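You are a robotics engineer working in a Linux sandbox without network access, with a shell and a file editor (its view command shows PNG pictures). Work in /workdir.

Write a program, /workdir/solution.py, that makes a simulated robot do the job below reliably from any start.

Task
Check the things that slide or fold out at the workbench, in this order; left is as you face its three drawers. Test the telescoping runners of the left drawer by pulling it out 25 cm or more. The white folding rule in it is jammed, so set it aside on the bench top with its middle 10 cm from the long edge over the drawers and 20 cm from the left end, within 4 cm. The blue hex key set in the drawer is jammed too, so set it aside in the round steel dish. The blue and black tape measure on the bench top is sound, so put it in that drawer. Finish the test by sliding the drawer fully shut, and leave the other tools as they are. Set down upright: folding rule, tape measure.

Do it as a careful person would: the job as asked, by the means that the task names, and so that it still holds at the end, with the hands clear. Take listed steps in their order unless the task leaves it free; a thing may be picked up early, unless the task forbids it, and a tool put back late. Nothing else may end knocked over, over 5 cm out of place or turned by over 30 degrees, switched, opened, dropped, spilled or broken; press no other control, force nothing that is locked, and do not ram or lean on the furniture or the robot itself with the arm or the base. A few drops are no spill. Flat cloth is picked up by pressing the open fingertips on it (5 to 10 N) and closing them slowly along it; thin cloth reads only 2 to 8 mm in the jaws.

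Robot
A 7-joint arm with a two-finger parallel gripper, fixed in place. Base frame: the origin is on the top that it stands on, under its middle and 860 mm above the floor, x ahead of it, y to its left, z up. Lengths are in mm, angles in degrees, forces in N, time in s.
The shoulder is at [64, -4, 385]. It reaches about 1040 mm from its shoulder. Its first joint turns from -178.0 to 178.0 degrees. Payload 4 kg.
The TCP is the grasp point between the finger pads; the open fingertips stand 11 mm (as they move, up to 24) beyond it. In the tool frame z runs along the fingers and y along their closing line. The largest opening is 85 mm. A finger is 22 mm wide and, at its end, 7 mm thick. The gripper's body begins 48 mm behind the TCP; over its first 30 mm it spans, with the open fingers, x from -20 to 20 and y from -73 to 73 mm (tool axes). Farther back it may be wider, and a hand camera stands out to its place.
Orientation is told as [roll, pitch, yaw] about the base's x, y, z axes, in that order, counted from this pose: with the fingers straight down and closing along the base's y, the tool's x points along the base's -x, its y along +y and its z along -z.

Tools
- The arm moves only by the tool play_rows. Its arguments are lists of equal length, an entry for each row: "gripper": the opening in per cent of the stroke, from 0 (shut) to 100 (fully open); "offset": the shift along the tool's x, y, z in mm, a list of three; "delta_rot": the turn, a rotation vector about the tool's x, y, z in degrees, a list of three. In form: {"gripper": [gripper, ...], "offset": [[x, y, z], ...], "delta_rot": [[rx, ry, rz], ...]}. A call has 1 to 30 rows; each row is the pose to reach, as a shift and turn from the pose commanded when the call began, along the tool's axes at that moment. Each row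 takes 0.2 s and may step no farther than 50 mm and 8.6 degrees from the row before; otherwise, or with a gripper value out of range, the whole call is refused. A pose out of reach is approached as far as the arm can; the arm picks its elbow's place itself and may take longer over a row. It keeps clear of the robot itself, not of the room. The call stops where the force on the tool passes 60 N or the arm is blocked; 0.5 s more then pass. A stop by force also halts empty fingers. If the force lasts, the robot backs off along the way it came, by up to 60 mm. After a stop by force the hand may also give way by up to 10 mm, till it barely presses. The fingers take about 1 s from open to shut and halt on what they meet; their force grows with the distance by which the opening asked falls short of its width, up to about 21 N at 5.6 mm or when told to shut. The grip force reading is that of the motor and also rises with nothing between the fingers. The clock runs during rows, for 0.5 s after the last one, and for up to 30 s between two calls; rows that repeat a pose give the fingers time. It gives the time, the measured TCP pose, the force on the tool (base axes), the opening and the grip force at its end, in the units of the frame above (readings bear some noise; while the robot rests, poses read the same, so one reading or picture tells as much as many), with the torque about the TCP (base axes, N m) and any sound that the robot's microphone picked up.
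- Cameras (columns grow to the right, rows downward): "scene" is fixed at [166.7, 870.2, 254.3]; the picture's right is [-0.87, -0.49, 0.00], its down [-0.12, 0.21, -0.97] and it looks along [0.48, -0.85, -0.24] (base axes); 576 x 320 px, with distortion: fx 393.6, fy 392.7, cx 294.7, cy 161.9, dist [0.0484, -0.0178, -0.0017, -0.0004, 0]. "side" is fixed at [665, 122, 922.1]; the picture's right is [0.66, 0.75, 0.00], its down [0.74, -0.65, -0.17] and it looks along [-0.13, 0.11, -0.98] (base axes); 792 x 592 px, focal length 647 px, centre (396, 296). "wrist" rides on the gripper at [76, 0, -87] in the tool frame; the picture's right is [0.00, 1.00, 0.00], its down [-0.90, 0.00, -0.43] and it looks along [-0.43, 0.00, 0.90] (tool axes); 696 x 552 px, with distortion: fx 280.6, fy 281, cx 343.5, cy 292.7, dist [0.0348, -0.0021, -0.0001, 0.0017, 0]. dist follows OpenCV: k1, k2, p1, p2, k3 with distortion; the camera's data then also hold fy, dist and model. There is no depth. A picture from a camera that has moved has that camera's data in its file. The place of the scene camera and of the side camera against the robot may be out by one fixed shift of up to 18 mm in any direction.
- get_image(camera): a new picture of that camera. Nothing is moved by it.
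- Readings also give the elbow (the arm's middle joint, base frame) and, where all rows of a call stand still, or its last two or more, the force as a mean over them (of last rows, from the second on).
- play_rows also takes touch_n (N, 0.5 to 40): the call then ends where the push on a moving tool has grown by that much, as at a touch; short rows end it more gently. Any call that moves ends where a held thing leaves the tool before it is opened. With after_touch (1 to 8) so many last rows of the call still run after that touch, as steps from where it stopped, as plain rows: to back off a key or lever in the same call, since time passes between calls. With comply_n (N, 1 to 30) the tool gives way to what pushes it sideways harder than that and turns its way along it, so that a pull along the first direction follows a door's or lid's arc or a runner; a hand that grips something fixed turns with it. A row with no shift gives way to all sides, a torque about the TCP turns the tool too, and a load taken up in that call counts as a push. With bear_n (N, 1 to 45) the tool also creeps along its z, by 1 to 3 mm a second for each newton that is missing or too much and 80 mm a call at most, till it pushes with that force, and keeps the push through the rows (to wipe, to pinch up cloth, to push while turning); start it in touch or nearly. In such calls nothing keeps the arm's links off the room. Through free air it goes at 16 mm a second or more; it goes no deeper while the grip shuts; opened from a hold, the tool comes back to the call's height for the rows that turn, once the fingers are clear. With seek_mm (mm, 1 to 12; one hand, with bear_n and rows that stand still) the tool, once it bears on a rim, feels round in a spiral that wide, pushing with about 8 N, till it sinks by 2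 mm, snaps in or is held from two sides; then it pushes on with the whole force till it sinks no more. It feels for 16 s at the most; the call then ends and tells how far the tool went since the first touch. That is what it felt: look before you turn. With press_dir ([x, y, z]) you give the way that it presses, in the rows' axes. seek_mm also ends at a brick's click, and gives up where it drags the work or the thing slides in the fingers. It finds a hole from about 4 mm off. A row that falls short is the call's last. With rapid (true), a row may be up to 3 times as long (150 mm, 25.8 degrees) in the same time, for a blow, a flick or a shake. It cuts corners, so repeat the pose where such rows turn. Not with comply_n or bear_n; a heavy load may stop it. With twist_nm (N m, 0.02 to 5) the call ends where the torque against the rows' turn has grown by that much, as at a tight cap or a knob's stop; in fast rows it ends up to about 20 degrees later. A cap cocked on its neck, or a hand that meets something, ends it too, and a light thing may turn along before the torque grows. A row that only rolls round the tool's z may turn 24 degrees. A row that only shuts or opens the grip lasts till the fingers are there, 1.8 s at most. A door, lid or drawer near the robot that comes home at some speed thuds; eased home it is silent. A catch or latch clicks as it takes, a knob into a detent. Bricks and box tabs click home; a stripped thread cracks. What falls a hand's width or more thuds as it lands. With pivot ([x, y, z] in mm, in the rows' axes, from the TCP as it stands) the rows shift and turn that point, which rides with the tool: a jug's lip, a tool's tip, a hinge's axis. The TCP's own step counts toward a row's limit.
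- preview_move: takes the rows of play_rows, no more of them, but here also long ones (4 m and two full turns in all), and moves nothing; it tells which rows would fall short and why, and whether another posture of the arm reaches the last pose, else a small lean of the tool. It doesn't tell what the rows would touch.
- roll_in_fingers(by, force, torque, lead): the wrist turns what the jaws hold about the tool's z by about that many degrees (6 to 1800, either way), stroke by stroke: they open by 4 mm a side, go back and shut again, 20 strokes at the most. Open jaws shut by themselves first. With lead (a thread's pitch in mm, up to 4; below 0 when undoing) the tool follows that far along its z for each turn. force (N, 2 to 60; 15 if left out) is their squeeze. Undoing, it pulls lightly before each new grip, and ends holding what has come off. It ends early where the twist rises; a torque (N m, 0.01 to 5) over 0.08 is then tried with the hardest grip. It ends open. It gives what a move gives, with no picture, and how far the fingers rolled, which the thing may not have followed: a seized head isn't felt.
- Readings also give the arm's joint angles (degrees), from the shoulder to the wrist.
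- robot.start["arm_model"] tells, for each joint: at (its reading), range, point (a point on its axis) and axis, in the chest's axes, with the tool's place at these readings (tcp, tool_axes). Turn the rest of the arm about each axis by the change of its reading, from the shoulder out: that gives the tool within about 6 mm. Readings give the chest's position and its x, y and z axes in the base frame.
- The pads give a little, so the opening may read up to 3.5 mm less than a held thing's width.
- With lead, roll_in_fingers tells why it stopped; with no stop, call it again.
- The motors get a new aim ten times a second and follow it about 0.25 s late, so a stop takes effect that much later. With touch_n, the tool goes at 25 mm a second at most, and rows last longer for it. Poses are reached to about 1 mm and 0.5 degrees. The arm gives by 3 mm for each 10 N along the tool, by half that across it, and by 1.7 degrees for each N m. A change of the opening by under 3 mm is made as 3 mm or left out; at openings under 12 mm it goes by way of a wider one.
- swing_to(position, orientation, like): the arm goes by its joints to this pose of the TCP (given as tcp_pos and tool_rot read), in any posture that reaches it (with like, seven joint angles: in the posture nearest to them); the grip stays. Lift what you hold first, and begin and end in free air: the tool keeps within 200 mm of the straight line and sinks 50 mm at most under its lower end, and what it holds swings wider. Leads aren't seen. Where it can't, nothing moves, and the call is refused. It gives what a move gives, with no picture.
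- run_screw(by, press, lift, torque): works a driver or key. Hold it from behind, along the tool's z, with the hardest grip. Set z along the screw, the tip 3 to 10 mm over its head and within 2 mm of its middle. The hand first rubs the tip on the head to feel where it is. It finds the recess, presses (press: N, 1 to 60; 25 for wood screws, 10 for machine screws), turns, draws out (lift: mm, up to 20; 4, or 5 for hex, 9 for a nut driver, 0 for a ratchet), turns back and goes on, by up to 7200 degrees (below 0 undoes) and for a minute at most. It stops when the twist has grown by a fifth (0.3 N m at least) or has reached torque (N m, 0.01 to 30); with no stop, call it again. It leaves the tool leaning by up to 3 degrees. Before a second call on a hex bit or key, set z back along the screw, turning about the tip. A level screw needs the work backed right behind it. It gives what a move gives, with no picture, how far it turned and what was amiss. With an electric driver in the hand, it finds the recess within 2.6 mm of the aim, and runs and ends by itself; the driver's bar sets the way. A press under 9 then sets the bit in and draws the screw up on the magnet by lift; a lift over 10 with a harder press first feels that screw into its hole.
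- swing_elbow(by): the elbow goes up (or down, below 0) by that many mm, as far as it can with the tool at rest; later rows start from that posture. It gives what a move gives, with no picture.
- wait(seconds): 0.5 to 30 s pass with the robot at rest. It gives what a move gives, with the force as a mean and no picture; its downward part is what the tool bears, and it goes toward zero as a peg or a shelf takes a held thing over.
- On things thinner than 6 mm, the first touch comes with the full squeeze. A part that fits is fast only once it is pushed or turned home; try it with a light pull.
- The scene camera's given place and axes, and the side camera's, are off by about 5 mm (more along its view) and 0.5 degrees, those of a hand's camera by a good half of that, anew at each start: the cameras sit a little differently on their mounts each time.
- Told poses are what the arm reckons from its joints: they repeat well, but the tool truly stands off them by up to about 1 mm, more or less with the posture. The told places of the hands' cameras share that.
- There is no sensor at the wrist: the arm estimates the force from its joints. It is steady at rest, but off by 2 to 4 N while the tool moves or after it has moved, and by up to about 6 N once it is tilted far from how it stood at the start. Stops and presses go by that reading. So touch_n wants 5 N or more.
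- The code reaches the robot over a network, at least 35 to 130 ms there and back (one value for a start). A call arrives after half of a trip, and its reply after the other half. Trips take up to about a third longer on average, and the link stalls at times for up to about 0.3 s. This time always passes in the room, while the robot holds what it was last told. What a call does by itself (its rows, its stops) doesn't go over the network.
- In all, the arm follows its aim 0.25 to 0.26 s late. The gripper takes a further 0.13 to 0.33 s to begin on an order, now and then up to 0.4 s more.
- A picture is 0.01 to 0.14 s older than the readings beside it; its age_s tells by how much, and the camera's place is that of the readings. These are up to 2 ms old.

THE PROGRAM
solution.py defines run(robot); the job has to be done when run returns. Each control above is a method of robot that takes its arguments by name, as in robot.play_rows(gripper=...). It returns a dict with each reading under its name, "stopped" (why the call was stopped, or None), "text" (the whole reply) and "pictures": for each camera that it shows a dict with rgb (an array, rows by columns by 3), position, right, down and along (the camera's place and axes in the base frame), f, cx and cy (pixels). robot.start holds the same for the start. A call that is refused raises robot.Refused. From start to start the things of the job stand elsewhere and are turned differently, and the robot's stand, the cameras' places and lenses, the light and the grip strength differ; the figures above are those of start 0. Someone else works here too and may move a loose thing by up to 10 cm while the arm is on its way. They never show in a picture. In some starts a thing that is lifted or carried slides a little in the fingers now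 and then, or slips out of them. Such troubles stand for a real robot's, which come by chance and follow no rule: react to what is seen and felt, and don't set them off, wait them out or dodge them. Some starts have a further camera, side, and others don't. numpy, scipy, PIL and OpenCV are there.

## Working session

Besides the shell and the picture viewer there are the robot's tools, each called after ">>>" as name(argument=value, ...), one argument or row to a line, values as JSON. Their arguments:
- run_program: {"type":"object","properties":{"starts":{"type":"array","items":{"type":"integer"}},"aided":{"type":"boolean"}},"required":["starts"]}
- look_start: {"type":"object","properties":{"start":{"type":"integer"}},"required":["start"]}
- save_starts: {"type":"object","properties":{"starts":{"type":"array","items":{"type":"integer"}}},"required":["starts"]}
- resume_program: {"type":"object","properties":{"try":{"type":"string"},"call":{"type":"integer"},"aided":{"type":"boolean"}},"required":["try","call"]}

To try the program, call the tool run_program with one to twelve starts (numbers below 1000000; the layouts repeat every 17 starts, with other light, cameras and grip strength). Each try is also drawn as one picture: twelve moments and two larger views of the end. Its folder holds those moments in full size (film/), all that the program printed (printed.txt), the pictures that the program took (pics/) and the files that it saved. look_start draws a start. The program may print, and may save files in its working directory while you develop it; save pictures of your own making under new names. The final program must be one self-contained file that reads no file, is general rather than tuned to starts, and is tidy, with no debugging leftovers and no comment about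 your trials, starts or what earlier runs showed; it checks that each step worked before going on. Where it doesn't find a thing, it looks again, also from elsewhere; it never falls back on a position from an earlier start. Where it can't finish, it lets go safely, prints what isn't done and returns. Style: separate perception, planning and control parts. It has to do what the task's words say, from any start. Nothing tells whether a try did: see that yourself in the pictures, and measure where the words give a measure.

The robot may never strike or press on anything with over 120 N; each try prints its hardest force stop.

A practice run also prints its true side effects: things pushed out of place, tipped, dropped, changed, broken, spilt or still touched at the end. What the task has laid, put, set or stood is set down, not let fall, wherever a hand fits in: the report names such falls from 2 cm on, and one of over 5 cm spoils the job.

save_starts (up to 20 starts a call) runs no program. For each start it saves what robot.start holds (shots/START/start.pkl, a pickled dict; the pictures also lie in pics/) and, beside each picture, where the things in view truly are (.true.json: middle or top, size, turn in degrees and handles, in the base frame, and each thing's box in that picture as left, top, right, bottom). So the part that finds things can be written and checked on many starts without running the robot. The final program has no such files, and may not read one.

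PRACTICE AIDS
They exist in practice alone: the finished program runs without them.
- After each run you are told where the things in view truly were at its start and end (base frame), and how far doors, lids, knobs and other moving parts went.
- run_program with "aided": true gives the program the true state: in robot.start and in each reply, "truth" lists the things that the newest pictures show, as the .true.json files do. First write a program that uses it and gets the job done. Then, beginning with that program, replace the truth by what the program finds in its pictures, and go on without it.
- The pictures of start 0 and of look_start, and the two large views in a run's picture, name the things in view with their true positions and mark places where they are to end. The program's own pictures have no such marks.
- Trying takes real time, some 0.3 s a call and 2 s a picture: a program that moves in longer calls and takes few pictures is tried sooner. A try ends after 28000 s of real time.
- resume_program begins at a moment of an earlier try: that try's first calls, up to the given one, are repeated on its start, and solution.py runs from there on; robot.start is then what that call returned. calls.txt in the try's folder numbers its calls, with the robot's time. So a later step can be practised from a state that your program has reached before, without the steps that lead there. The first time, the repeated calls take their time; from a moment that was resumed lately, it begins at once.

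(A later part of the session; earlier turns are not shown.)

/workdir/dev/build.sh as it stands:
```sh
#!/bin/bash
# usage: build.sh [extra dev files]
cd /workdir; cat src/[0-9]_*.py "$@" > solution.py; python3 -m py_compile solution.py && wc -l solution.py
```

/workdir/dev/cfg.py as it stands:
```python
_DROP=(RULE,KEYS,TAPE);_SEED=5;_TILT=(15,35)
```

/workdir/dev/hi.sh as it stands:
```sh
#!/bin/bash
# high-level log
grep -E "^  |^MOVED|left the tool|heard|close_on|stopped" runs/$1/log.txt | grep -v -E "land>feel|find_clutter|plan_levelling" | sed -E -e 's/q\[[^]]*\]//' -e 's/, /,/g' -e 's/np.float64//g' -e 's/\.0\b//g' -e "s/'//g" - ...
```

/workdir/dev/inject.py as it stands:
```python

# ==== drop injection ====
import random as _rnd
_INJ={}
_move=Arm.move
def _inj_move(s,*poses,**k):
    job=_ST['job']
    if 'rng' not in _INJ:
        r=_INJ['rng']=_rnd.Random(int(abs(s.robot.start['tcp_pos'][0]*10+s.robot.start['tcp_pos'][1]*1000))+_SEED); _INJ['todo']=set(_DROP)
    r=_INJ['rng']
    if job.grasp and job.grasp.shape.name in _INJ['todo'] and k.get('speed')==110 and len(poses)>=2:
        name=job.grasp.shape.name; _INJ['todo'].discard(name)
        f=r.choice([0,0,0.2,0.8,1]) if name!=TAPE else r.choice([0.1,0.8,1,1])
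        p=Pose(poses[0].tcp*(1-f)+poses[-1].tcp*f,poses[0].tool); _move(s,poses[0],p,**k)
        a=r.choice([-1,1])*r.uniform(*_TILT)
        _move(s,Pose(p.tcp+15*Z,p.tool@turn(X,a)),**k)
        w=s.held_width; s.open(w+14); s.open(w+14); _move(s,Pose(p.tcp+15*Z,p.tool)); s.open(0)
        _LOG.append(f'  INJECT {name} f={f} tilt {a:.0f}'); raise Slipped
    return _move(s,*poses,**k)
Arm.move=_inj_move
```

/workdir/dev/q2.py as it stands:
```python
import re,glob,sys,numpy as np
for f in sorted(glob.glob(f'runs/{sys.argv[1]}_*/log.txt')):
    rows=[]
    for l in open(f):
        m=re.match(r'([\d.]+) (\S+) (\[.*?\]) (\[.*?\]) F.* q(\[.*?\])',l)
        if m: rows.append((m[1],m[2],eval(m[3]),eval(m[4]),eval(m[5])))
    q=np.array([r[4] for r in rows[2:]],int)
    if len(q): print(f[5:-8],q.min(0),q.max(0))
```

>>> run_program(
  starts=[53,65,67,71,56,57,58,59],
  aided=true,
)

```text
start 53: the program ran to its end; ended at 248 s after 153 calls; force stops 0; side effects: none; picture: runs/034_start53/film.png
truly, at the start (base frame, mm): left bench drawer middle [580.0, -66.0, -130.0], slid to 0.0 (shut 0.0, open 330.0); steel parts dish middle [470.0, 0.0, 21.0], turned 180.0 degrees; tape measure middle [630.0, -80.0, 33.0], turned 180.0 degrees; perch foot with nails middle [710.0, -280.0, 34.0], turned -90.0 degrees; drill direction switch middle [567.0, -424.0, 140.0], slid to 0.0 (shut 0.0, open 8.0); right nail middle [688.0, -362.0, 82.0], slid to 0.0 (shut 0.0, open 24.0); marking pencil middle [431.0, -300.0, 4.0], turned 176.0 degrees; drill chuck middle [469.0, -441.0, 165.0], turned to 0.0 degrees (shut 0.0, open 360.0); left nail middle [732.0, -362.0, 82.0], slid to 0.0 (shut 0.0, open 24.0); cordless drill middle [554.0, -430.0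, 96.0], turned -172.0 degrees; perch foot with screws middle [840.0, -280.0, 34.0], turned -90.0 degrees; short perch rail middle [210.0, -185.0, 19.0], turned -179.0 degrees
truly, at the end (base frame, mm): left bench drawer middle [580.0, -66.0, -130.0], slid to -0.0 (shut 0.0, open 330.0); folding rule middle [720.0, 39.0, 17.0], turned 180.0 degrees; hex key set middle [471.0, 0.0, 28.0], turned 180.0 degrees; steel parts dish middle [470.0, 0.0, 21.0], turned 180.0 degrees; tape measure middle [510.0, -16.0, -128.0], turned 180.0 degrees
truly, parts that move: left bench drawer slides from 0 (shut) to 330 (open) mm: 0 at the start, 0 to 299.9 on the way, -0 at the end; drill direction switch slides from 0 (shut) to 8 (open) mm: 0 at the start, 0 to 0 on the way, 0 at the end; right nail slides from 0 (shut) to 24 (open) mm: 0 at the start, 0 to 0 on the way, 0 at the end; drill chuck turns from 0 (shut) to 360 (open) degrees: 0 at the start, 0 to 0 on the way, 0 at the end; left nail slides from 0 (shut) to 24 (open) mm: 0 at the start, 0 to 0 on the way, 0 at the end; right screw slides from 0 (shut) to 28 (open) mm: 0 at the start, 0 to 0 on the way, 0 at the end; left screw slides from 0 (shut) to 28 (open) mm: 0 at the start, 0 to 0 on the way, 0 at the end; middle bench drawer slides from 0 (shut) to 330 (open) mm: 0 at the start, 0 to 0 on the way, 0 at the end
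slips 0 pics 25 []

start 65: the program ran to its end; ended at 255 s after 152 calls; force stops 0; side effects: none; picture: runs/034_start65/film.png
truly, at the start (base frame, mm): left bench drawer middle [580.0, -66.0, -130.0], slid to 0.0 (shut 0.0, open 330.0); steel parts dish middle [470.0, 0.0, 21.0], turned 180.0 degrees; tape measure middle [630.0, -80.0, 33.0], turned 180.0 degrees
truly, at the end (base frame, mm): left bench drawer middle [580.0, -66.0, -130.0], slid to -0.0 (shut 0.0, open 330.0); folding rule middle [720.0, 37.0, 17.0], turned 180.0 degrees; hex key set middle [469.0, 0.0, 28.0], turned 179.0 degrees; steel parts dish middle [470.0, 0.0, 21.0], turned 180.0 degrees; tape measure middle [510.0, -17.0, -128.0], turned 180.0 degrees
truly, parts that move: left bench drawer slides from 0 (shut) to 330 (open) mm: 0 at the start, 0 to 300.9 on the way, -0 at the end; right nail slides from 0 (shut) to 24 (open) mm: 0 at the start, 0 to 0 on the way, 0 at the end; left nail slides from 0 (shut) to 24 (open) mm: 0 at the start, 0 to 0 on the way, 0 at the end; right screw slides from 0 (shut) to 28 (open) mm: 0 at the start, 0 to 0 on the way, 0 at the end; left screw slides from 0 (shut) to 28 (open) mm: 0 at the start, 0 to 0 on the way, 0 at the end; drill chuck turns from 0 (shut) to 360 (open) degrees: 0 at the start, 0 to 0 on the way, 0 at the end; drill trigger slides from 0 (shut) to 8 (open) mm: -0 at the start, -0 to -0 on the way, -0 at the end; middle bench drawer slides from 0 (shut) to 330 (open) mm: 0 at the start, 0 to 0 on the way, 0 at the end
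slips 0 pics 25 []

start 67: the program ran to its end; ended at 251 s after 153 calls; force stops 0; side effects: none; picture: runs/034_start67/film.png
truly, at the start (base frame, mm): left bench drawer middle [580.0, -66.0, -130.0], slid to 0.0 (shut 0.0, open 330.0); steel parts dish middle [470.0, 0.0, 21.0], turned 180.0 degrees; tape measure middle [630.0, -80.0, 33.0], turned 180.0 degrees; marking pencil middle [431.0, -300.0, 4.0], turned 176.0 degrees; drill direction switch middle [567.0, -424.0, 140.0], slid to 0.0 (shut 0.0, open 8.0); perch foot with nails middle [710.0, -280.0, 34.0], turned -90.0 degrees; drill chuck middle [469.0, -441.0, 165.0], turned to 0.0 degrees (shut 0.0, open 360.0); right nail middle [688.0, -362.0, 82.0], slid to 0.0 (shut 0.0, open 24.0); drill trigger middle [538.0, -432.0, 121.0], slid to -0.0 (shut 0.0, open 8.0); cordless drill middle [554.0, -430.0, 96.0], turned -172.0 degrees; left nail middle [732.0, -362.0, 82.0], slid to 0.0 (shut 0.0, open 24.0); short perch rail middle [210.0, -185.0, 19.0], turned -179.0 degrees
truly, at the end (base frame, mm): left bench drawer middle [580.0, -66.0, -130.0], slid to -0.0 (shut 0.0, open 330.0); folding rule middle [721.0, 39.0, 17.0], turned 180.0 degrees; hex key set middle [474.0, 0.0, 28.0], turned 180.0 degrees; steel parts dish middle [470.0, 0.0, 21.0], turned 180.0 degrees; tape measure middle [508.0, -17.0, -128.0], turned -180.0 degrees
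truly, parts that move: left bench drawer slides from 0 (shut) to 330 (open) mm: 0 at the start, 0 to 299.7 on the way, -0 at the end; drill direction switch slides from 0 (shut) to 8 (open) mm: 0 at the start, 0 to 0 on the way, 0 at the end; drill chuck turns from 0 (shut) to 360 (open) degrees: 0 at the start, 0 to 0 on the way, 0 at the end; right nail slides from 0 (shut) to 24 (open) mm: 0 at the start, 0 to 0 on the way, 0 at the end; drill trigger slides from 0 (shut) to 8 (open) mm: -0 at the start, -0 to -0 on the way, -0 at the end; left nail slides from 0 (shut) to 24 (open) mm: 0 at the start, 0 to 0 on the way, 0 at the end; right screw slides from 0 (shut) to 28 (open) mm: 0 at the start, 0 to 0 on the way, 0 at the end; left screw slides from 0 (shut) to 28 (open) mm: 0 at the start, 0 to 0 on the way, 0 at the end
slips 0 pics 25 []

start 71: the program ran to its end; ended at 377 s after 246 calls; force stops 0; side effects: none; picture: runs/034_start71/film.png
truly, at the start (base frame, mm): left bench drawer middle [680.0, -66.0, -130.0], slid to 0.0 (shut 0.0, open 330.0); workbench top [220.0, -245.0, 0.0], turned 180.0 degrees; steel parts dish middle [570.0, 0.0, 21.0], turned 180.0 degrees; tape measure middle [730.0, -80.0, 33.0], turned 180.0 degrees
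truly, at the end (base frame, mm): left bench drawer middle [680.0, -66.0, -130.0], slid to 0.0 (shut 0.0, open 330.0); folding rule middle [820.0, 40.0, 17.0], turned -180.0 degrees; workbench top [220.0, -245.0, 0.0], turned 180.0 degrees; hex key set middle [570.0, 2.0, 28.0], turned 180.0 degrees; steel parts dish middle [570.0, 0.0, 21.0], turned 180.0 degrees; tape measure middle [609.0, -17.0, -128.0], turned 180.0 degrees
truly, parts that move: left bench drawer slides from 0 (shut) to 330 (open) mm: 0 at the start, 0 to 299.4 on the way, 0 at the end; right nail slides from 0 (shut) to 24 (open) mm: 0 at the start, 0 to 0 on the way, 0 at the end; left nail slides from 0 (shut) to 24 (open) mm: 0 at the start, 0 to 0 on the way, 0 at the end; drill direction switch slides from 0 (shut) to 8 (open) mm: 0 at the start, 0 to 0 on the way, 0 at the end; drill chuck turns from 0 (shut) to 360 (open) degrees: 0 at the start, 0 to 0 on the way, 0 at the end; drill trigger slides from 0 (shut) to 8 (open) mm: -0 at the start, -0 to -0 on the way, -0 at the end; middle bench drawer slides from 0 (shut) to 330 (open) mm: 0 at the start, 0 to 0 on the way, 0 at the end
slips 3 pics 43 []

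start 56: the program ran to its end; ended at 241 s after 153 calls; force stops 0; side effects: none; picture: runs/034_start56/film.png
truly, at the start (base frame, mm): left bench drawer middle [630.0, -66.0, -130.0], slid to 0.0 (shut 0.0, open 330.0); steel parts dish middle [520.0, 0.0, 21.0], turned 180.0 degrees; tape measure middle [680.0, -80.0, 33.0], turned 180.0 degrees; perch foot with nails middle [760.0, -280.0, 34.0], turned -90.0 degrees; marking pencil middle [481.0, -300.0, 4.0], turned 176.0 degrees; left nail middle [782.0, -362.0, 82.0], slid to 0.0 (shut 0.0, open 24.0)
truly, at the end (base frame, mm): left bench drawer middle [630.0, -66.0, -130.0], slid to -0.0 (shut 0.0, open 330.0); folding rule middle [772.0, 38.0, 17.0], turned 180.0 degrees; hex key set middle [521.0, 1.0, 28.0], turned 180.0 degrees; steel parts dish middle [520.0, 0.0, 21.0], turned 180.0 degrees; tape measure middle [560.0, -17.0, -128.0], turned 179.0 degrees
truly, parts that move: left bench drawer slides from 0 (shut) to 330 (open) mm: 0 at the start, 0 to 301.9 on the way, -0 at the end; left nail slides from 0 (shut) to 24 (open) mm: 0 at the start, 0 to 0 on the way, 0 at the end; right nail slides from 0 (shut) to 24 (open) mm: 0 at the start, 0 to 0 on the way, 0 at the end; right screw slides from 0 (shut) to 28 (open) mm: 0 at the start, 0 to 0 on the way, 0 at the end; middle bench drawer slides from 0 (shut) to 330 (open) mm: 0 at the start, 0 to 0 on the way, 0 at the end
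slips 0 pics 25 []

start 57: the program ran to its end; ended at 236 s after 149 calls; force stops 0; side effects: none; picture: runs/034_start57/film.png
truly, at the start (base frame, mm): left bench drawer middle [630.0, -66.0, -130.0], slid to 0.0 (shut 0.0, open 330.0); steel parts dish middle [520.0, 0.0, 21.0], turned 180.0 degrees; tape measure middle [680.0, -80.0, 33.0], turned 180.0 degrees; short perch rail middle [260.0, -185.0, 19.0], turned -179.0 degrees; marking pencil middle [481.0, -300.0, 4.0], turned 176.0 degrees; sanding block middle [270.0, -335.0, 15.0], turned 174.0 degrees; perch foot with nails middle [760.0, -280.0, 34.0], turned -90.0 degrees
truly, at the end (base frame, mm): left bench drawer middle [630.0, -66.0, -130.0], slid to -0.0 (shut 0.0, open 330.0); folding rule middle [769.0, 38.0, 17.0], turned -180.0 degrees; hex key set middle [520.0, -1.0, 28.0], turned -180.0 degrees; steel parts dish middle [520.0, 0.0, 21.0], turned 180.0 degrees; tape measure middle [558.0, -16.0, -128.0], turned -180.0 degrees
truly, parts that move: left bench drawer slides from 0 (shut) to 330 (open) mm: 0 at the start, 0 to 302.6 on the way, -0 at the end; right nail slides from 0 (shut) to 24 (open) mm: 0 at the start, 0 to 0 on the way, 0 at the end; left nail slides from 0 (shut) to 24 (open) mm: 0 at the start, 0 to 0 on the way, 0 at the end; right screw slides from 0 (shut) to 28 (open) mm: 0 at the start, 0 to 0 on the way, 0 at the end; middle bench drawer slides from 0 (shut) to 330 (open) mm: 0 at the start, 0 to 0 on the way, 0 at the end
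slips 0 pics 25 []

start 58: the program ran to its end; ended at 250 s after 151 calls; force stops 0; side effects: none; picture: runs/034_start58/film.png
truly, at the start (base frame, mm): left bench drawer middle [630.0, -66.0, -130.0], slid to 0.0 (shut 0.0, open 330.0); workbench top [170.0, -245.0, 0.0], turned 180.0 degrees; steel parts dish middle [520.0, 0.0, 21.0], turned 180.0 degrees; tape measure middle [680.0, -80.0, 33.0], turned 180.0 degrees
truly, at the end (base frame, mm): left bench drawer middle [630.0, -66.0, -130.0], slid to 0.0 (shut 0.0, open 330.0); folding rule middle [768.0, 38.0, 17.0], turned -180.0 degrees; workbench top [170.0, -245.0, 0.0], turned 180.0 degrees; hex key set middle [521.0, 2.0, 28.0], turned -180.0 degrees; steel parts dish middle [520.0, 0.0, 21.0], turned 180.0 degrees; tape measure middle [560.0, -17.0, -128.0], turned 180.0 degrees
truly, parts that move: left bench drawer slides from 0 (shut) to 330 (open) mm: 0 at the start, 0 to 298.8 on the way, 0 at the end; right nail slides from 0 (shut) to 24 (open) mm: 0 at the start, 0 to 0 on the way, 0 at the end; left nail slides from 0 (shut) to 24 (open) mm: 0 at the start, 0 to 0 on the way, 0 at the end; right screw slides from 0 (shut) to 28 (open) mm: 0 at the start, 0 to 0 on the way, 0 at the end; middle bench drawer slides from 0 (shut) to 330 (open) mm: 0 at the start, 0 to 0 on the way, 0 at the end
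slips 0 pics 25 []

start 59: the program ran to its end; ended at 255 s after 165 calls; force stops 0; side effects: none; picture: runs/034_start59/film.png
truly, at the start (base frame, mm): left bench drawer middle [630.0, -66.0, -130.0], slid to 0.0 (shut 0.0, open 330.0); workbench top [170.0, -245.0, 0.0], turned 180.0 degrees; steel parts dish middle [520.0, 0.0, 21.0], turned 180.0 degrees; tape measure middle [680.0, -80.0, 33.0], turned 180.0 degrees
truly, at the end (base frame, mm): left bench drawer middle [630.0, -66.0, -130.0], slid to -0.0 (shut 0.0, open 330.0); folding rule middle [773.0, 42.0, 17.0], turned -180.0 degrees; workbench top [170.0, -245.0, 0.0], turned 180.0 degrees; hex key set middle [522.0, 2.0, 28.0], turned 180.0 degrees; steel parts dish middle [520.0, 0.0, 21.0], turned 180.0 degrees; tape measure middle [562.0, -17.0, -128.0], turned 180.0 degrees
truly, parts that move: left bench drawer slides from 0 (shut) to 330 (open) mm: 0 at the start, 0 to 299.6 on the way, -0 at the end; right nail slides from 0 (shut) to 24 (open) mm: 0 at the start, 0 to 0 on the way, 0 at the end; left nail slides from 0 (shut) to 24 (open) mm: 0 at the start, 0 to 0 on the way, 0 at the end; right screw slides from 0 (shut) to 28 (open) mm: 0 at the start, 0 to 0 on the way, 0 at the end; drill chuck turns from 0 (shut) to 360 (open) degrees: 0 at the start, 0 to 0 on the way, 0 at the end; drill trigger slides from 0 (shut) to 8 (open) mm: -0 at the start, -0 to -0 on the way, -0 at the end; left screw slides from 0 (shut) to 28 (open) mm: 0 at the start, 0 to 0 on the way, 0 at the end; middle bench drawer slides from 0 (shut) to 330 (open) mm: 0 at the start, 0 to 0 on the way, 0 at the end
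slips 0 pics 29 []
```

```bash
cd /workdir && python3 dev/sum.py 034 | uniq | cut -c1-200 | head -40; python3 dev/q2.py 034 | head -12
```

```text
034_start53 stee 0.85/4 tape 0.89/3 fold 0.81/4 hex 0.80/3 rolls -6,0,0 
034_start56 stee 0.85/2 tape 0.73/2 fold 0.87/2 hex 0.82/2 rolls -6,0,0 
034_start57 stee 0.86/3 tape 0.91/3 fold 0.87/4 hex 0.88/3 rolls -4,0,0 THUD
034_start58 stee 0.85/5 tape 0.90/4 fold 0.86/5 hex 0.83/4 rolls -6,0,0 THUD
034_start59 stee 0.85/7 tape 0.84/6 fold 0.84/7 hex 0.76/8 rolls -6,0,-2,0 
034_start65 stee 0.84/4 tape 0.68/4 fold 0.86/3 hex 0.78/5 rolls -4,0,0 
034_start67 stee 0.85/5 tape 0.78/3 fold 0.86/4 hex 0.75/6 rolls -4,0,0 
034_start71 stee 0.84/3 tape 0.83/4 fold 0.76/114 hex 0.85/5 rolls -6,25,25,0,0,-2,12,0 
     SLIP 83.4 ule_aside>bring>carry>travel>follow>move [765.0, 242.1, 68.3] -> true ([758, 275, -144], 180, 0) ERR 4 [7.2
     SLIP 201.4 s_in_dish>bring>carry>travel>follow>move [550.9, 336.3, 55.6] -> true ([550, 339, -147], 178, 0) ERR 2 [0.7
     SLIP 230.6 s_in_dish>bring>carry>travel>follow>move [562.2, 158.5, 104.9] -> true ([555, 192, -147], 177, 0) ERR 4 [1.8
034_start53 [ -27   13  -30   58  -25  -40 -134] [101 113  64 130 138  70  17]
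034_start56 [-25  18 -26  47  12  -8 -94] [ 88 108  52 129  41  70  -6]
034_start57 [ -30   18  -35   48   11  -12 -102] [ 82 106  42 128  55  71  -4]
034_start58 [ -32   18  -38   47   12  -19 -118] [ 83 106  43 120  65  70  -5]
034_start59 [-25  19 -26  44   9  -9 -93] [ 87 108  51 129  40  70  -6]
034_start65 [ -28   13  -30   59  -24  -40 -134] [102 113  64 130 139  69  16]
034_start67 [ -28   12  -33   58  -26  -43 -128] [103 114  65 130 133  71  18]
034_start71 [-21  24 -20  25  -1 -12 -91] [ 84 110  54 120  44  72  -2]
```

View /workdir/runs/034_start71/film.png

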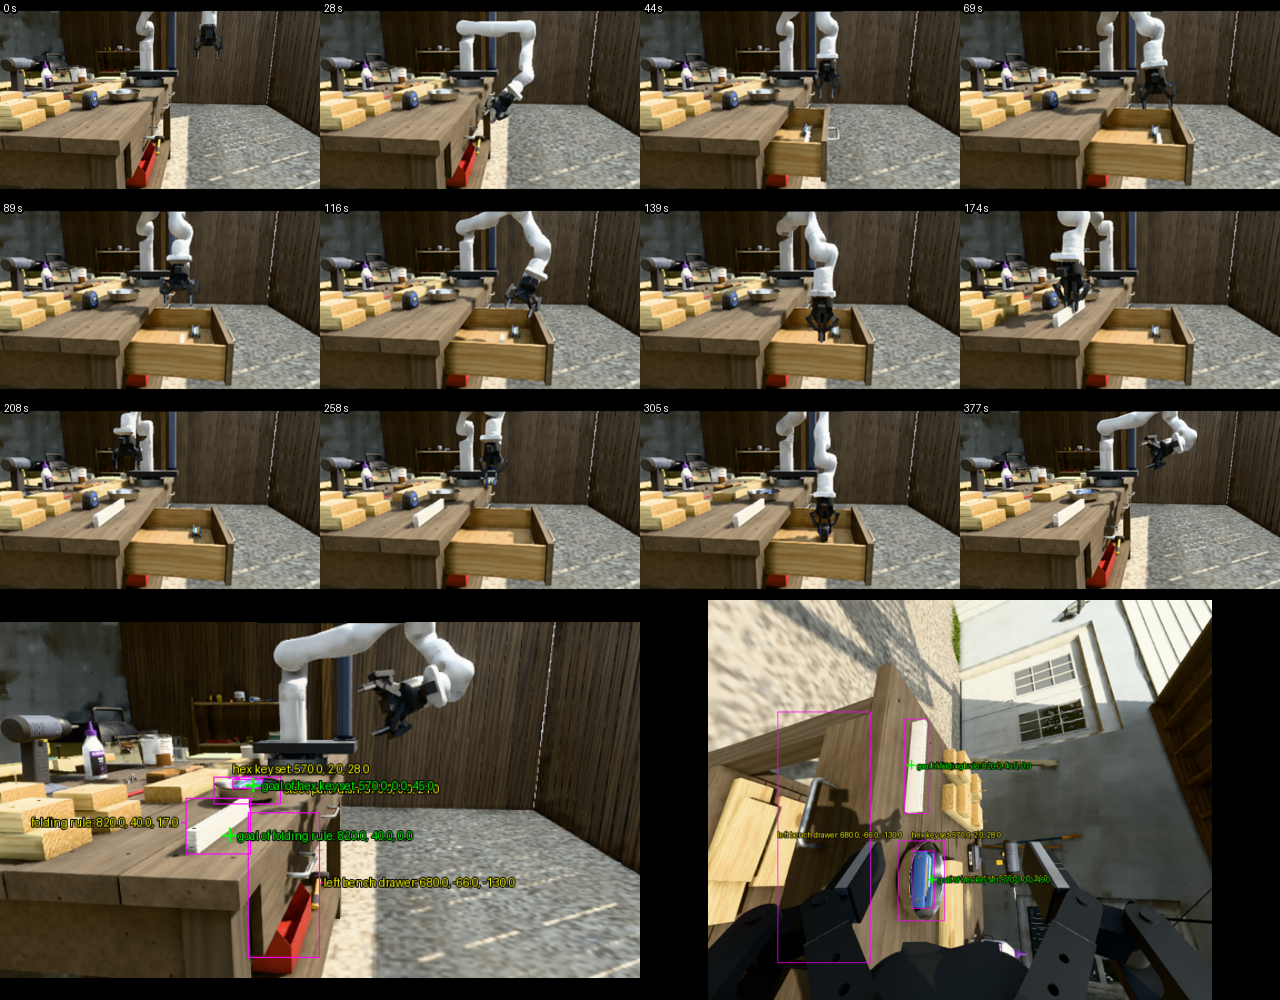

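```bash
cd /workdir && dev/hi.sh 034_start71 | cut -c1-170 | sed -n 7,36p; grep -B3 -A2 "heard" runs/034_start57/log.txt | sed -E -e 's/q\[[^]]*\]//' | cut -c1-330; grep -B2 "heard" runs/034_start58/log.txt | sed -E -e 's/q\[[^]]*\]//' | cut -c1-330
```

```text
  folding rule on drawer up=True [740,348,-146] yaw -0 score 0.99 true ([740,344,-144],180,0) ERR 4
  hex key set on drawer up=True [550,338,-149] yaw 2 score 0.95 true ([550,334,-147],180,0) ERR 4
  folding rule on drawer up=True [738,347,-146] yaw -0 score 0.87 true ([740,344,-144],180,0) ERR 3
  plan_pick {gap: (4,),roll: -6,yaw: 0,pitch: 15,off: [0,0,17],op: (45)}
  folding rule on drawer up=True [738,348,-146] yaw 0 score 0.87 true ([740,344,-144],180,0) ERR 5
77.5 close_on>open [738.4,344.1,-128.5] [-6.2,14.9,178.4] F[-1.3,-0.1,0.5] op 17.3   
  plan_goal ([-200,-100,0],0)
83.4 follow>move [765,242.1,68.3] [-0.2,14.9,179.7] F[-0.8,0.1,-0.9] op 0  stopped in row 5: the held thing left the tool; the commanded pos
  folding rule on drawer up=True [758,279,-146] yaw -0 score 0.97 true ([758,275,-144],180,0) ERR 4
  folding rule on drawer up=True [759,278,-146] yaw -0 score 0.97 true ([758,275,-144],180,0) ERR 3
  plan_pick {gap: (4,),roll: 25,yaw: 0,pitch: 35,off: [0,0,20],op: (45)}
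  folding rule on drawer up=False [872,276,-154] yaw -0 score 0.76 true ([758,275,-144],180,0) ERR 114
  folding rule on drawer up=True [758,279,-146] yaw -1 score 0.82 true ([758,275,-144],180,0) ERR 4
  folding rule on drawer up=True [757,280,-146] yaw 0 score 0.97 true ([758,275,-144],180,0) ERR 5
  plan_pick {gap: (6,),roll: 25,yaw: 0,pitch: 35,off: [0,0,20],op: (33)}
  folding rule on drawer up=True [757,278,-146] yaw -1 score 0.84 true ([758,275,-144],180,0) ERR 3
123.4 take>feel [750.6,293.2,-112.2] [30.2,31.5,-163.5] F[-2.4,-1.1,-0.3] op 34  stopped in row 6 TOUCH
  folding rule on drawer up=True [763,277,-146] yaw -0 score 0.84 true ([762,274,-144],180,0) ERR 3
  plan_pick None
  plan_drag ([0.26,0,-0.97],[1,0,0.3],[-19,41,0])
  folding rule on drawer up=True [743,313,-146] yaw 0 score 0.98 true ([743,310,-144],-180,0) ERR 3
  folding rule on drawer up=True [742,313,-146] yaw 0 score 0.98 true ([743,310,-144],-180,0) ERR 3
  plan_pick {gap: (8,),roll: 0,yaw: 0,pitch: 15,off: [0,0,16],op: (45)}
  folding rule on drawer up=True [742,312,-146] yaw 0 score 0.86 true ([743,310,-144],-180,0) ERR 3
162.7 close_on>open [742.3,313,-130.3] [0.1,15,-179.7] F[-1.5,-0.6,-1.2] op 17.3   
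  plan_goal ([-200,-100,0],0)
  folding rule on bench up=True [820,43,17] yaw 0 score 0.96 true ([820,40,17],-180,0) ERR 3
  steel dish on bench up=True [571,3,21] yaw 0 score 0.93 true ([570,0,21],180,0) ERR 3
  hex key set on drawer up=True [551,336,-149] yaw -2 score 0.94 true ([550,334,-147],180,0) ERR 2
  plan_pick {gap: (4,),roll: 0,yaw: -2,pitch: 5,off: [0,0,17],op: (65)}
210.6 shut_drawer>slide_drawer>feel [597.9, 305.2, -105.6] [49.4, 32.5, -147.4] F[-0.7, -0.7, -5.5] op 37.6   
212.0 shut_drawer>slide_drawer>close_on>open [597.9, 305.6, -105.6] [49.3, 32.5, -147.4] F[-0.4, -0.6, -5.0] op 10.0   
214.3 shut_drawer>slide_drawer>move [597.6, 184.9, -106.2] [55.9, 29.4, -143.5] F[0.5, 4.8, -4.0] op 10.0   
220.5 shut_drawer>slide_drawer>feel [597.7, 169.5, -106.3] [56.0, 29.3, -143.3] F[-1.9, 15.2, -5.1] op 10.0   ['heard: thud']
222.5 shut_drawer>slide_drawer>open [597.7, 169.6, -106.4] [56.0, 29.3, -143.3] F[-0.4, 0.6, -5.0] op 38.4   
224.1 shut_drawer>slide_drawer>move [541.2, 194.8, -67.2] [56.8, 28.7, -143.9] F[0.9, 0.5, -4.1] op 38.4   
222.1 shut_drawer>slide_drawer>close_on>open [598.5, 302.9, -106.3] [49.9, 32.7, -146.8] F[-3.3, -2.4, 1.0] op 9.6   
224.5 shut_drawer>slide_drawer>move [598.6, 186.6, -106.8] [55.3, 29.7, -143.9] F[-2.2, 3.1, 1.9] op 9.6   
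231.2 shut_drawer>slide_drawer>feel [598.5, 169.0, -107.2] [56.5, 29.0, -143.1] F[-1.7, 12.1, 4.4] op 9.6   ['heard: thud']
```

```bash
cd /workdir && echo "_DROP=(RULE,KEYS,TAPE);_SEED=11;_TILT=(5,30)" > dev/cfg.py && dev/build.sh dev/hooks.py dev/inject.py dev/cfg.py
```

```text
1434 solution.py
```

>>> run_program(
  starts=[70,82,88,60,61,62],
  aided=true,
)

```text
start 70: the program ran to its end; ended at 397 s after 245 calls; force stops 0; side effects: hex key set was dropped, not set down; tape was dropped, not set down; picture: runs/035_start70/film.png
truly, at the start (base frame, mm): left bench drawer middle [580.0, -66.0, -130.0], slid to 0.0 (shut 0.0, open 330.0); workbench top [120.0, -245.0, 0.0], turned 180.0 degrees; steel parts dish middle [470.0, 0.0, 21.0], turned 180.0 degrees; tape measure middle [630.0, -80.0, 33.0], turned 180.0 degrees; perch foot with nails middle [710.0, -280.0, 34.0], turned -90.0 degrees; marking pencil middle [431.0, -300.0, 4.0], turned 176.0 degrees; right nail middle [688.0, -362.0, 82.0], slid to 0.0 (shut 0.0, open 24.0); drill trigger middle [538.0, -432.0, 121.0], slid to -0.0 (shut 0.0, open 8.0); left nail middle [732.0, -362.0, 82.0], slid to 0.0 (shut 0.0, open 24.0); drill chuck middle [469.0, -441.0, 165.0], turned to 0.0 degrees (shut 0.0, open 360.0); cordless drill middle [554.0, -430.0, 96.0], turned -172.0 degrees; short perch rail middle [210.0, -185.0, 19.0], turned -179.0 degrees; perch foot with screws middle [840.0, -280.0, 34.0], turned -90.0 degrees
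truly, at the end (base frame, mm): left bench drawer middle [580.0, -66.0, -130.0], slid to -0.0 (shut 0.0, open 330.0); folding rule middle [720.0, 38.0, 17.0], turned 180.0 degrees; workbench top [120.0, -245.0, 0.0], turned 180.0 degrees; hex key set middle [472.0, -1.0, 32.0], turned -180.0 degrees; steel parts dish middle [470.0, 0.0, 21.0], turned 180.0 degrees; tape measure middle [528.0, 44.0, -128.0], turned -179.0 degrees
truly, parts that move: left bench drawer slides from 0 (shut) to 330 (open) mm: 0 at the start, 0 to 302.1 on the way, -0 at the end; right nail slides from 0 (shut) to 24 (open) mm: 0 at the start, 0 to 0 on the way, 0 at the end; drill trigger slides from 0 (shut) to 8 (open) mm: -0 at the start, -0 to -0 on the way, -0 at the end; left nail slides from 0 (shut) to 24 (open) mm: 0 at the start, 0 to 0 on the way, 0 at the end; drill chuck turns from 0 (shut) to 360 (open) degrees: 0 at the start, 0 to 0 on the way, 0 at the end; right screw slides from 0 (shut) to 28 (open) mm: 0 at the start, 0 to 0 on the way, 0 at the end; left screw slides from 0 (shut) to 28 (open) mm: 0 at the start, 0 to 0 on the way, 0 at the end; middle bench drawer slides from 0 (shut) to 330 (open) mm: 0 at the start, 0 to 0 on the way, 0 at the end
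slips 0 pics 38 []

start 82: the program ran to its end; ended at 453 s after 283 calls; force stops 0; side effects: none; picture: runs/035_start82/film.png
truly, at the start (base frame, mm): left bench drawer middle [580.0, -66.0, -130.0], slid to 0.0 (shut 0.0, open 330.0); workbench top [120.0, -245.0, 0.0], turned 180.0 degrees; steel parts dish middle [470.0, 0.0, 21.0], turned 180.0 degrees; tape measure middle [630.0, -80.0, 33.0], turned 180.0 degrees
truly, at the end (base frame, mm): left bench drawer middle [580.0, -66.0, -130.0], slid to 0.0 (shut 0.0, open 330.0); folding rule middle [721.0, 38.0, 17.0], turned 180.0 degrees; workbench top [120.0, -245.0, 0.0], turned 180.0 degrees; hex key set middle [467.0, 0.0, 28.0], turned 180.0 degrees; steel parts dish middle [470.0, 0.0, 21.0], turned -180.0 degrees; tape measure middle [532.0, 43.0, -128.0], turned 0.0 degrees
truly, parts that move: left bench drawer slides from 0 (shut) to 330 (open) mm: 0 at the start, 0 to 299.8 on the way, 0 at the end; right nail slides from 0 (shut) to 24 (open) mm: 0 at the start, 0 to 0 on the way, 0 at the end; left nail slides from 0 (shut) to 24 (open) mm: 0 at the start, 0 to 0 on the way, 0 at the end; right screw slides from 0 (shut) to 28 (open) mm: 0 at the start, 0 to 0 on the way, 0 at the end; left screw slides from 0 (shut) to 28 (open) mm: 0 at the start, 0 to 0 on the way, 0 at the end; drill chuck turns from 0 (shut) to 360 (open) degrees: 0 at the start, 0 to 0 on the way, 0 at the end; middle bench drawer slides from 0 (shut) to 330 (open) mm: 0 at the start, 0 to 0 on the way, 0 at the end
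slips 0 pics 44 ['MOVED tape measure [582.0, 89.0, 16.0] -> [611.0, 99.0, 16.0] 1.0 90']

start 88: the program ran to its end; ended at 350 s after 236 calls; force stops 0; side effects: folding rule was let fall 5 cm into its place; picture: runs/035_start88/film.png
truly, at the start (base frame, mm): left bench drawer middle [680.0, -66.0, -130.0], slid to 0.0 (shut 0.0, open 330.0); workbench top [220.0, -245.0, 0.0], turned 180.0 degrees; steel parts dish middle [570.0, 0.0, 21.0], turned 180.0 degrees; tape measure middle [730.0, -80.0, 33.0], turned 180.0 degrees
truly, at the end (base frame, mm): left bench drawer middle [680.0, -66.0, -130.0], slid to -0.0 (shut 0.0, open 330.0); folding rule middle [821.0, 41.0, 17.0], turned -180.0 degrees; workbench top [220.0, -245.0, 0.0], turned 180.0 degrees; hex key set middle [570.0, 1.0, 28.0], turned -180.0 degrees; steel parts dish middle [570.0, 0.0, 21.0], turned 180.0 degrees; tape measure middle [611.0, -36.0, -128.0], turned 179.0 degrees
truly, parts that move: left bench drawer slides from 0 (shut) to 330 (open) mm: 0 at the start, 0 to 300 on the way, -0 at the end; right nail slides from 0 (shut) to 24 (open) mm: 0 at the start, 0 to 0 on the way, 0 at the end; left nail slides from 0 (shut) to 24 (open) mm: 0 at the start, 0 to 0 on the way, 0 at the end; drill direction switch slides from 0 (shut) to 8 (open) mm: 0 at the start, 0 to 0 on the way, 0 at the end; drill chuck turns from 0 (shut) to 360 (open) degrees: 0 at the start, 0 to 0 on the way, 0 at the end; drill trigger slides from 0 (shut) to 8 (open) mm: -0 at the start, -0 to -0 on the way, -0 at the end; middle bench drawer slides from 0 (shut) to 330 (open) mm: 0 at the start, 0 to 0 on the way, 0 at the end
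slips 2 pics 38 []

start 60: the program ran to its end; ended at 529 s after 398 calls; force stops 0; side effects: tape tipped; picture: runs/035_start60/film.png
truly, at the start (base frame, mm): left bench drawer middle [630.0, -66.0, -130.0], slid to 0.0 (shut 0.0, open 330.0); steel parts dish middle [520.0, 0.0, 21.0], turned 180.0 degrees; tape measure middle [680.0, -80.0, 33.0], turned 180.0 degrees
truly, at the end (base frame, mm): left bench drawer middle [630.0, -66.0, -130.0], slid to -0.0 (shut 0.0, open 330.0); folding rule middle [773.0, 39.0, 17.0], turned -180.0 degrees; hex key set middle [521.0, -2.0, 28.0], turned -176.0 degrees; steel parts dish middle [519.0, 0.0, 21.0], turned 180.0 degrees; tape measure middle [600.0, -76.0, 34.0], turned 139.0 degrees
truly, parts that move: left bench drawer slides from 0 (shut) to 330 (open) mm: 0 at the start, 0 to 298.7 on the way, -0 at the end; right nail slides from 0 (shut) to 24 (open) mm: 0 at the start, 0 to 0 on the way, 0 at the end; left nail slides from 0 (shut) to 24 (open) mm: 0 at the start, 0 to 0 on the way, 0 at the end; right screw slides from 0 (shut) to 28 (open) mm: 0 at the start, 0 to 0 on the way, 0 at the end; drill chuck turns from 0 (shut) to 360 (open) degrees: 0 at the start, 0 to 0 on the way, 0 at the end; drill trigger slides from 0 (shut) to 8 (open) mm: -0 at the start, -0 to -0 on the way, -0 at the end; middle bench drawer slides from 0 (shut) to 330 (open) mm: 0 at the start, 0 to 0 on the way, 0 at the end
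Not done: putting the tape measure in the drawer (the tape measure did not stay in the fingers or in its place).
slips 2 pics 85 ['MOVED tape measure [699.0, -32.0, 16.0] -> [671.0, -69.0, 16.0] -180.0 90', 'MOVED tape measure [667.0, -74.0, 16.0] -> [641.0, -109.0, 16.0] -179.0 90', 'MOVED hex key set [520.0, 1.0, 28.0] -> [532.0, -12.0, 45.0] -175.0 28', 'MOVED steel parts dish [520.0, 0.0, 21.0] -> [530.0, -11.0, 38.0] -176.0 28', 'MOVED tape measure [556.0, -48.0, 58.0] -> [570.0, -52.0, 49.0] 180.0 72', 'MOVED hex key set [536.0, -16.0, 41.0] -> [521.0, -2.0, 28.0] -176.0 0', 'MOVED steel parts dish [530.0, -10.0, 38.0] -> [519.0, 0.0, 21.0] 180.0 0', 'MOVED tape measure [574.0, -56.0, 46.0] -> [600.0, -76.0, 34.0] 139.0 91']

start 61: the program ran to its end; ended at 483 s after 306 calls; force stops 0; side effects: tape was dropped, not set down; hex key set was dropped, not set down; picture: runs/035_start61/film.png
truly, at the start (base frame, mm): left bench drawer middle [630.0, -66.0, -130.0], slid to 0.0 (shut 0.0, open 330.0); workbench top [170.0, -245.0, 0.0], turned 180.0 degrees; steel parts dish middle [520.0, 0.0, 21.0], turned 180.0 degrees; tape measure middle [680.0, -80.0, 33.0], turned 180.0 degrees
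truly, at the end (base frame, mm): left bench drawer middle [630.0, -66.0, -130.0], slid to -0.0 (shut 0.0, open 330.0); folding rule middle [771.0, 36.0, 17.0], turned 0.0 degrees; workbench top [170.0, -245.0, 0.0], turned 180.0 degrees; hex key set middle [520.0, -1.0, 28.0], turned -180.0 degrees; steel parts dish middle [520.0, 0.0, 21.0], turned 180.0 degrees; tape measure middle [560.0, -17.0, -128.0], turned 179.0 degrees
truly, parts that move: left bench drawer slides from 0 (shut) to 330 (open) mm: 0 at the start, 0 to 301.9 on the way, -0 at the end; right nail slides from 0 (shut) to 24 (open) mm: 0 at the start, 0 to 0 on the way, 0 at the end; left nail slides from 0 (shut) to 24 (open) mm: 0 at the start, 0 to 0 on the way, 0 at the end; right screw slides from 0 (shut) to 28 (open) mm: 0 at the start, 0 to 0 on the way, 0 at the end; drill chuck turns from 0 (shut) to 360 (open) degrees: 0 at the start, 0 to 0 on the way, 0 at the end; drill trigger slides from 0 (shut) to 8 (open) mm: -0 at the start, -0 to -0 on the way, -0 at the end; middle bench drawer slides from 0 (shut) to 330 (open) mm: 0 at the start, 0 to 0 on the way, 0 at the end
slips 2 pics 49 ['MOVED folding rule [772.0, 60.0, 9.0] -> [796.0, 36.0, 9.0] 179.0 90', 'MOVED folding rule [805.0, 27.0, 9.0] -> [843.0, -11.0, 9.0] 180.0 90']

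start 62: the program ran to its end; ended at 611 s after 381 calls; force stops 0; side effects: hex key set was dropped, not set down; folding rule was dropped, not set down; picture: runs/035_start62/film.png
truly, at the start (base frame, mm): left bench drawer middle [630.0, -66.0, -130.0], slid to 0.0 (shut 0.0, open 330.0); steel parts dish middle [520.0, 0.0, 21.0], turned 180.0 degrees; tape measure middle [680.0, -80.0, 33.0], turned 180.0 degrees; short perch rail middle [260.0, -185.0, 19.0], turned -179.0 degrees; marking pencil middle [481.0, -300.0, 4.0], turned 176.0 degrees; middle bench drawer middle [170.0, -66.0, -130.0], slid to 0.0 (shut 0.0, open 330.0); sanding block middle [270.0, -335.0, 15.0], turned 174.0 degrees
truly, at the end (base frame, mm): left bench drawer middle [630.0, -66.0, -130.0], slid to -0.0 (shut 0.0, open 330.0); folding rule middle [780.0, 55.0, 17.0], turned -9.0 degrees; hex key set middle [521.0, -1.0, 28.0], turned -180.0 degrees; steel parts dish middle [520.0, 0.0, 21.0], turned 180.0 degrees; tape measure middle [540.0, -37.0, -128.0], turned -90.0 degrees
truly, parts that move: left bench drawer slides from 0 (shut) to 330 (open) mm: 0 at the start, 0 to 299.7 on the way, -0 at the end; middle bench drawer slides from 0 (shut) to 330 (open) mm: 0 at the start, 0 to 0 on the way, 0 at the end; right nail slides from 0 (shut) to 24 (open) mm: 0 at the start, 0 to 0 on the way, 0 at the end; left nail slides from 0 (shut) to 24 (open) mm: 0 at the start, 0 to 0 on the way, 0 at the end; right screw slides from 0 (shut) to 28 (open) mm: 0 at the start, 0 to 0 on the way, 0 at the end
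slips 0 pics 63 ['MOVED folding rule [734.0, 90.0, 9.0] -> [750.0, 37.0, 9.0] -90.0 90', 'MOVED folding rule [750.0, 37.0, 9.0] -> [757.0, 17.0, 9.0] -90.0 90', 'MOVED folding rule [772.0, 38.0, 17.0] -> [774.0, 54.0, 17.0] -9.0 0']
```

```bash
cd /workdir && n=$(dev/hi.sh 035_start60 | grep -n "INJECT tape" | head -1 | cut -d: -f1); dev/hi.sh 035_start60 $n | cut -c1-150 | head -60
```

```text
  find_bench ([972,139,0],(0.1))
  steel dish on bench up=True [521,1,21] yaw 0 score 0.94 true ([520,0,21],180,0) ERR 1
  tape measure on bench up=True [681,-80,33] yaw 5 score 0.88 true ([680,-80,33],180,1) ERR 1
  find_handle [631.5,166.6,-107]
29.9 close_on>open [601,169.3,-106.2] [56.2,28.7,-143.8] F[-0.5,3.2,0.2] op 9.7   
45.8 close_on>open [521.5,281.3,-48.8] [-0.3,15.4,-179.8] F[-1.2,1.2,0.3] op 18.1   
  folding rule on drawer up=True [690,344,-142] yaw -0 score 0.97 true ([690,343,-144],180,0) ERR 1
  hex key set on drawer up=True [500,334,-145] yaw 2 score 0.94 true ([500,333,-147],180,0) ERR 1
  folding rule on drawer up=True [689,343,-142] yaw 0 score 0.86 true ([690,343,-144],180,0) ERR 1
  plan_pick {gap: (4,),roll: -4,yaw: 0,pitch: 15,off: [0,0,16],op: (45)}
  folding rule on drawer up=True [689,342,-142] yaw -0 score 0.87 true ([690,343,-144],180,0) ERR 1
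73.2 close_on>open [689.1,341.7,-125.1] [-4.3,15,179.2] F[0.7,0.2,-0.3] op 16.8   
  plan_goal ([-200,-100,0],0)
  INJECT folding rule f=1 tilt -10
  folding rule on bench up=False [774,19,8] yaw -4 score 0.94 true ([773,19,9],176,90) ERR 1
  folding rule on bench up=False [773,19,8] yaw -4 score 0.94 true ([773,19,9],176,90) ERR 0
  plan_pick {gap: (4,),roll: 0,yaw: -4,pitch: 15,off: [0,0,23],op: (62)}
  folding rule on bench up=False [772,19,8] yaw -4 score 0.84 true ([773,19,9],176,90) ERR 1
109.4 close_on>open [773.1,18.3,31.4] [-0.1,14.9,175.5] F[-1.1,-0.3,0.8] op 34   
  plan_goal ([-240,-46,0],(-90))
  folding rule on bench up=False [733,93,8] yaw -90 score 0.96 true ([732,93,9],91,90) ERR 1
  print_contrast 0.0121
  print_contrast 0.0017
  plan_pick {gap: (4,),roll: -90,yaw: -90,pitch: 45,off: [-82,0,14],op: 45}
148.6 close_on>open [718.9,175.3,8.5] [-90,-0.2,45.3] F[1.3,1,1] op 17.2   
  plan_goal ([-200,-100,0],0)
  folding rule on bench up=True [773,39,17] yaw 0 score 0.95 true ([773,39,17],-180,0) ERR 1
  steel dish on bench up=True [522,0,21] yaw 0 score 0.93 true ([520,0,21],180,0) ERR 2
  hex key set on drawer up=True [503,333,-145] yaw -2 score 0.88 true ([500,333,-147],180,0) ERR 3
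  plan_pick {gap: (4,),roll: 0,yaw: -2,pitch: 5,off: [0,0,17],op: (65)}
  hex key set on drawer up=True [500,333,-145] yaw 1 score 0.84 true ([500,333,-147],180,0) ERR 0
201.6 close_on>open [503.7,331.7,-127.8] [0.2,4.8,178.1] F[-1.3,-0.3,0.1] op 36   
  plan_goal ([-450,-138,14],0)
209.9 _inj_move>open [507.2,266.8,119.4] [-12.3,5.4,178.2] F[-1.6,0.6,-0.2] op 50.4   [heard: thud]
  INJECT hex key set f=0.2 tilt 13
  steel dish on bench up=True [521,1,21] yaw 0 score 0.93 true ([520,0,21],180,0) ERR 1
  hex key set on drawer up=True [504,265,-145] yaw -4 score 0.94 true ([502,266,-147],175,0) ERR 2
  hex key set on drawer up=True [504,264,-145] yaw -4 score 0.95 true ([502,266,-147],175,0) ERR 3
  plan_pick {gap: (4,),roll: 0,yaw: -4,pitch: 5,off: [0,0,17],op: (65)}
  hex key set on drawer up=True [500,266,-145] yaw -2 score 0.85 true ([502,266,-147],175,0) ERR 2
239.1 close_on>open [504.3,263.9,-128.8] [0.1,4.9,175.5] F[-2.2,-0.9,0.1] op 36   
  plan_goal ([-452,-137,14],0)
  steel dish on bench up=True [522,-1,21] yaw 0 score 0.85 true ([520,0,21],180,0) ERR 2
  steel dish on bench up=True [521,-3,21] yaw 0 score 0.98 true ([520,0,21],180,0) ERR 3
  hex key set on steel dish up=True [521,-1,28] yaw 1 score 0.81 true ([520,1,28],-180,0) ERR 2
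  tape measure on bench up=True [680,-80,33] yaw 2 score 0.94 true ([680,-80,33],180,1) ERR 0
  plan_pick {gap: (4,),roll: 0,yaw: 2,pitch: 15,off: [0,0,9],op: (65)}
  tape measure on bench up=True [680,-80,33] yaw 0 score 0.90 true ([680,-80,33],180,1) ERR 0
277.9 close_on>open [680.1,-79.9,42] [0,15,-178.2] F[-0.8,0.2,-0.5] op 32.1   
  plan_goal ([-412,143,-159],(0))
282.1 _inj_move>move [672.2,-57.2,111.5] [0.1,15,-178.8] F[-0.8,-0.5,-1.1] op 0  stopped in row 2: the held thing left the tool; the command
  tape measure on bench up=False [702,-30,16] yaw 0 score 0.91 true ([699,-32,16],-180,90) ERR 4
  tape measure on bench up=False [701,-30,16] yaw 0 score 0.92 true ([699,-32,16],-180,90) ERR 3
  tape_yaw -179.09885971955288
  plan_pick {gap: (4,),roll: 0,yaw: 1,pitch: 15,off: [0,0,10],op: 85}
MOVED tape measure [699,-32,16] -> [671,-69,16] -180 90
  tape measure on bench up=True [683,-74,33] yaw -79 score 0.84 true ([667,-74,16],-180,90) ERR 16
MOVED tape measure [667,-74,16] -> [641,-109,16] -179 90
  tape measure on bench up=False [642,-109,16] yaw 0 score 0.95 true ([641,-109,16],-179,90) ERR 1
  tape measure on bench up=False [643,-107,16] yaw 0 score 0.95 true ([641,-109,16],-179,90) ERR 3
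```

```bash
cd /workdir && n=$(dev/hi.sh 035_start61 | grep -n "MOVED folding" | head -1 | cut -d: -f1); dev/hi.sh 035_start61 $((n-8)) | cut -c1-150 | head -34
```

```text
  plan_pick {gap: (4,),roll: 0,yaw: -11,pitch: 15,off: [0,0,16],op: (45)}
  folding rule on bench up=True [777,8,17] yaw -11 score 0.85 true ([776,10,17],170,0) ERR 2
118.2 close_on>open [778.7,9,33] [0.1,15.4,169.3] F[0.4,1.5,3.3] op 16.8   
  plan_goal ([-200,-100,0],0)
122.5 _inj_move>move [774,36.6,67.7] [0.3,15,179.7] F[0.6,-0.8,0] op 0  stopped in row 2: the held thing left the tool; the commanded pose i
  folding rule on bench up=False [775,58,8] yaw -1 score 0.96 true ([772,60,9],180,90) ERR 4
  folding rule on bench up=False [775,57,8] yaw -1 score 0.96 true ([772,60,9],180,90) ERR 4
  plan_pick {gap: (4,),roll: 0,yaw: -1,pitch: 15,off: [0,0,23],op: (62)}
MOVED folding rule [772,60,9] -> [796,36,9] 179 90
  folding rule on bench up=False [804,27,8] yaw -1 score 0.96 true ([805,27,9],179,90) ERR 1
MOVED folding rule [805,27,9] -> [843,-11,9] 180 90
  folding rule on bench up=False [846,-14,8] yaw -1 score 0.82 true ([843,-11,9],180,90) ERR 5
  folding rule on bench up=False [844,-14,8] yaw -1 score 0.84 true ([843,-11,9],180,90) ERR 3
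  plan_pick {gap: (6,),roll: 0,yaw: -1,pitch: 15,off: [0,0,23],op: (62)}
  folding rule on bench up=False [843,-14,8] yaw -1 score 0.85 true ([843,-11,9],180,90) ERR 3
161.2 close_on>open [844.9,-14.1,33] [-0.1,15.1,179.3] F[-0.3,-0.4,2.8] op 34   
  plan_goal ([-240,-46,0],(-90))
  folding rule on bench up=False [746,89,8] yaw 89 score 0.96 true ([743,91,9],89,90) ERR 3
  folding rule on bench up=False [746,89,8] yaw 89 score 0.97 true ([743,91,9],89,90) ERR 3
  print_contrast 0.0016
  print_contrast 0.0205
  plan_pick {gap: (6,),roll: 0,yaw: 89,pitch: 15,off: [0,0,23],op: (62)}
  folding rule on bench up=False [745,94,8] yaw 89 score 0.96 true ([743,91,9],89,90) ERR 4
204.8 close_on>open [745.4,89.5,31.6] [-0.2,14.9,-90.8] F[0.8,-0.9,-1.4] op 34   
  plan_goal ([-240,-46,0],(-90))
  folding rule on bench up=False [737,87,8] yaw 90 score 0.96 true ([734,89,9],-90,90) ERR 4
  print_contrast 0.0177
  print_contrast 0.002
  plan_pick {gap: (6,),roll: -90,yaw: -90,pitch: 45,off: [-86,0,14],op: 45}
251 close_on>open [724,171.5,8.3] [-90.3,0.1,44.5] F[-1.5,1.4,0.5] op 16.8   
  plan_goal ([-200,-100,0],0)
  folding rule on bench up=True [774,33,17] yaw -1 score 0.96 true ([771,36,17],0,0) ERR 4
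  steel dish on bench up=True [524,-2,21] yaw 0 score 0.92 true ([520,0,21],180,0) ERR 5
  hex key set on drawer up=True [503,333,-143] yaw -3 score 0.91 true ([500,336,-147],180,0) ERR 4
```

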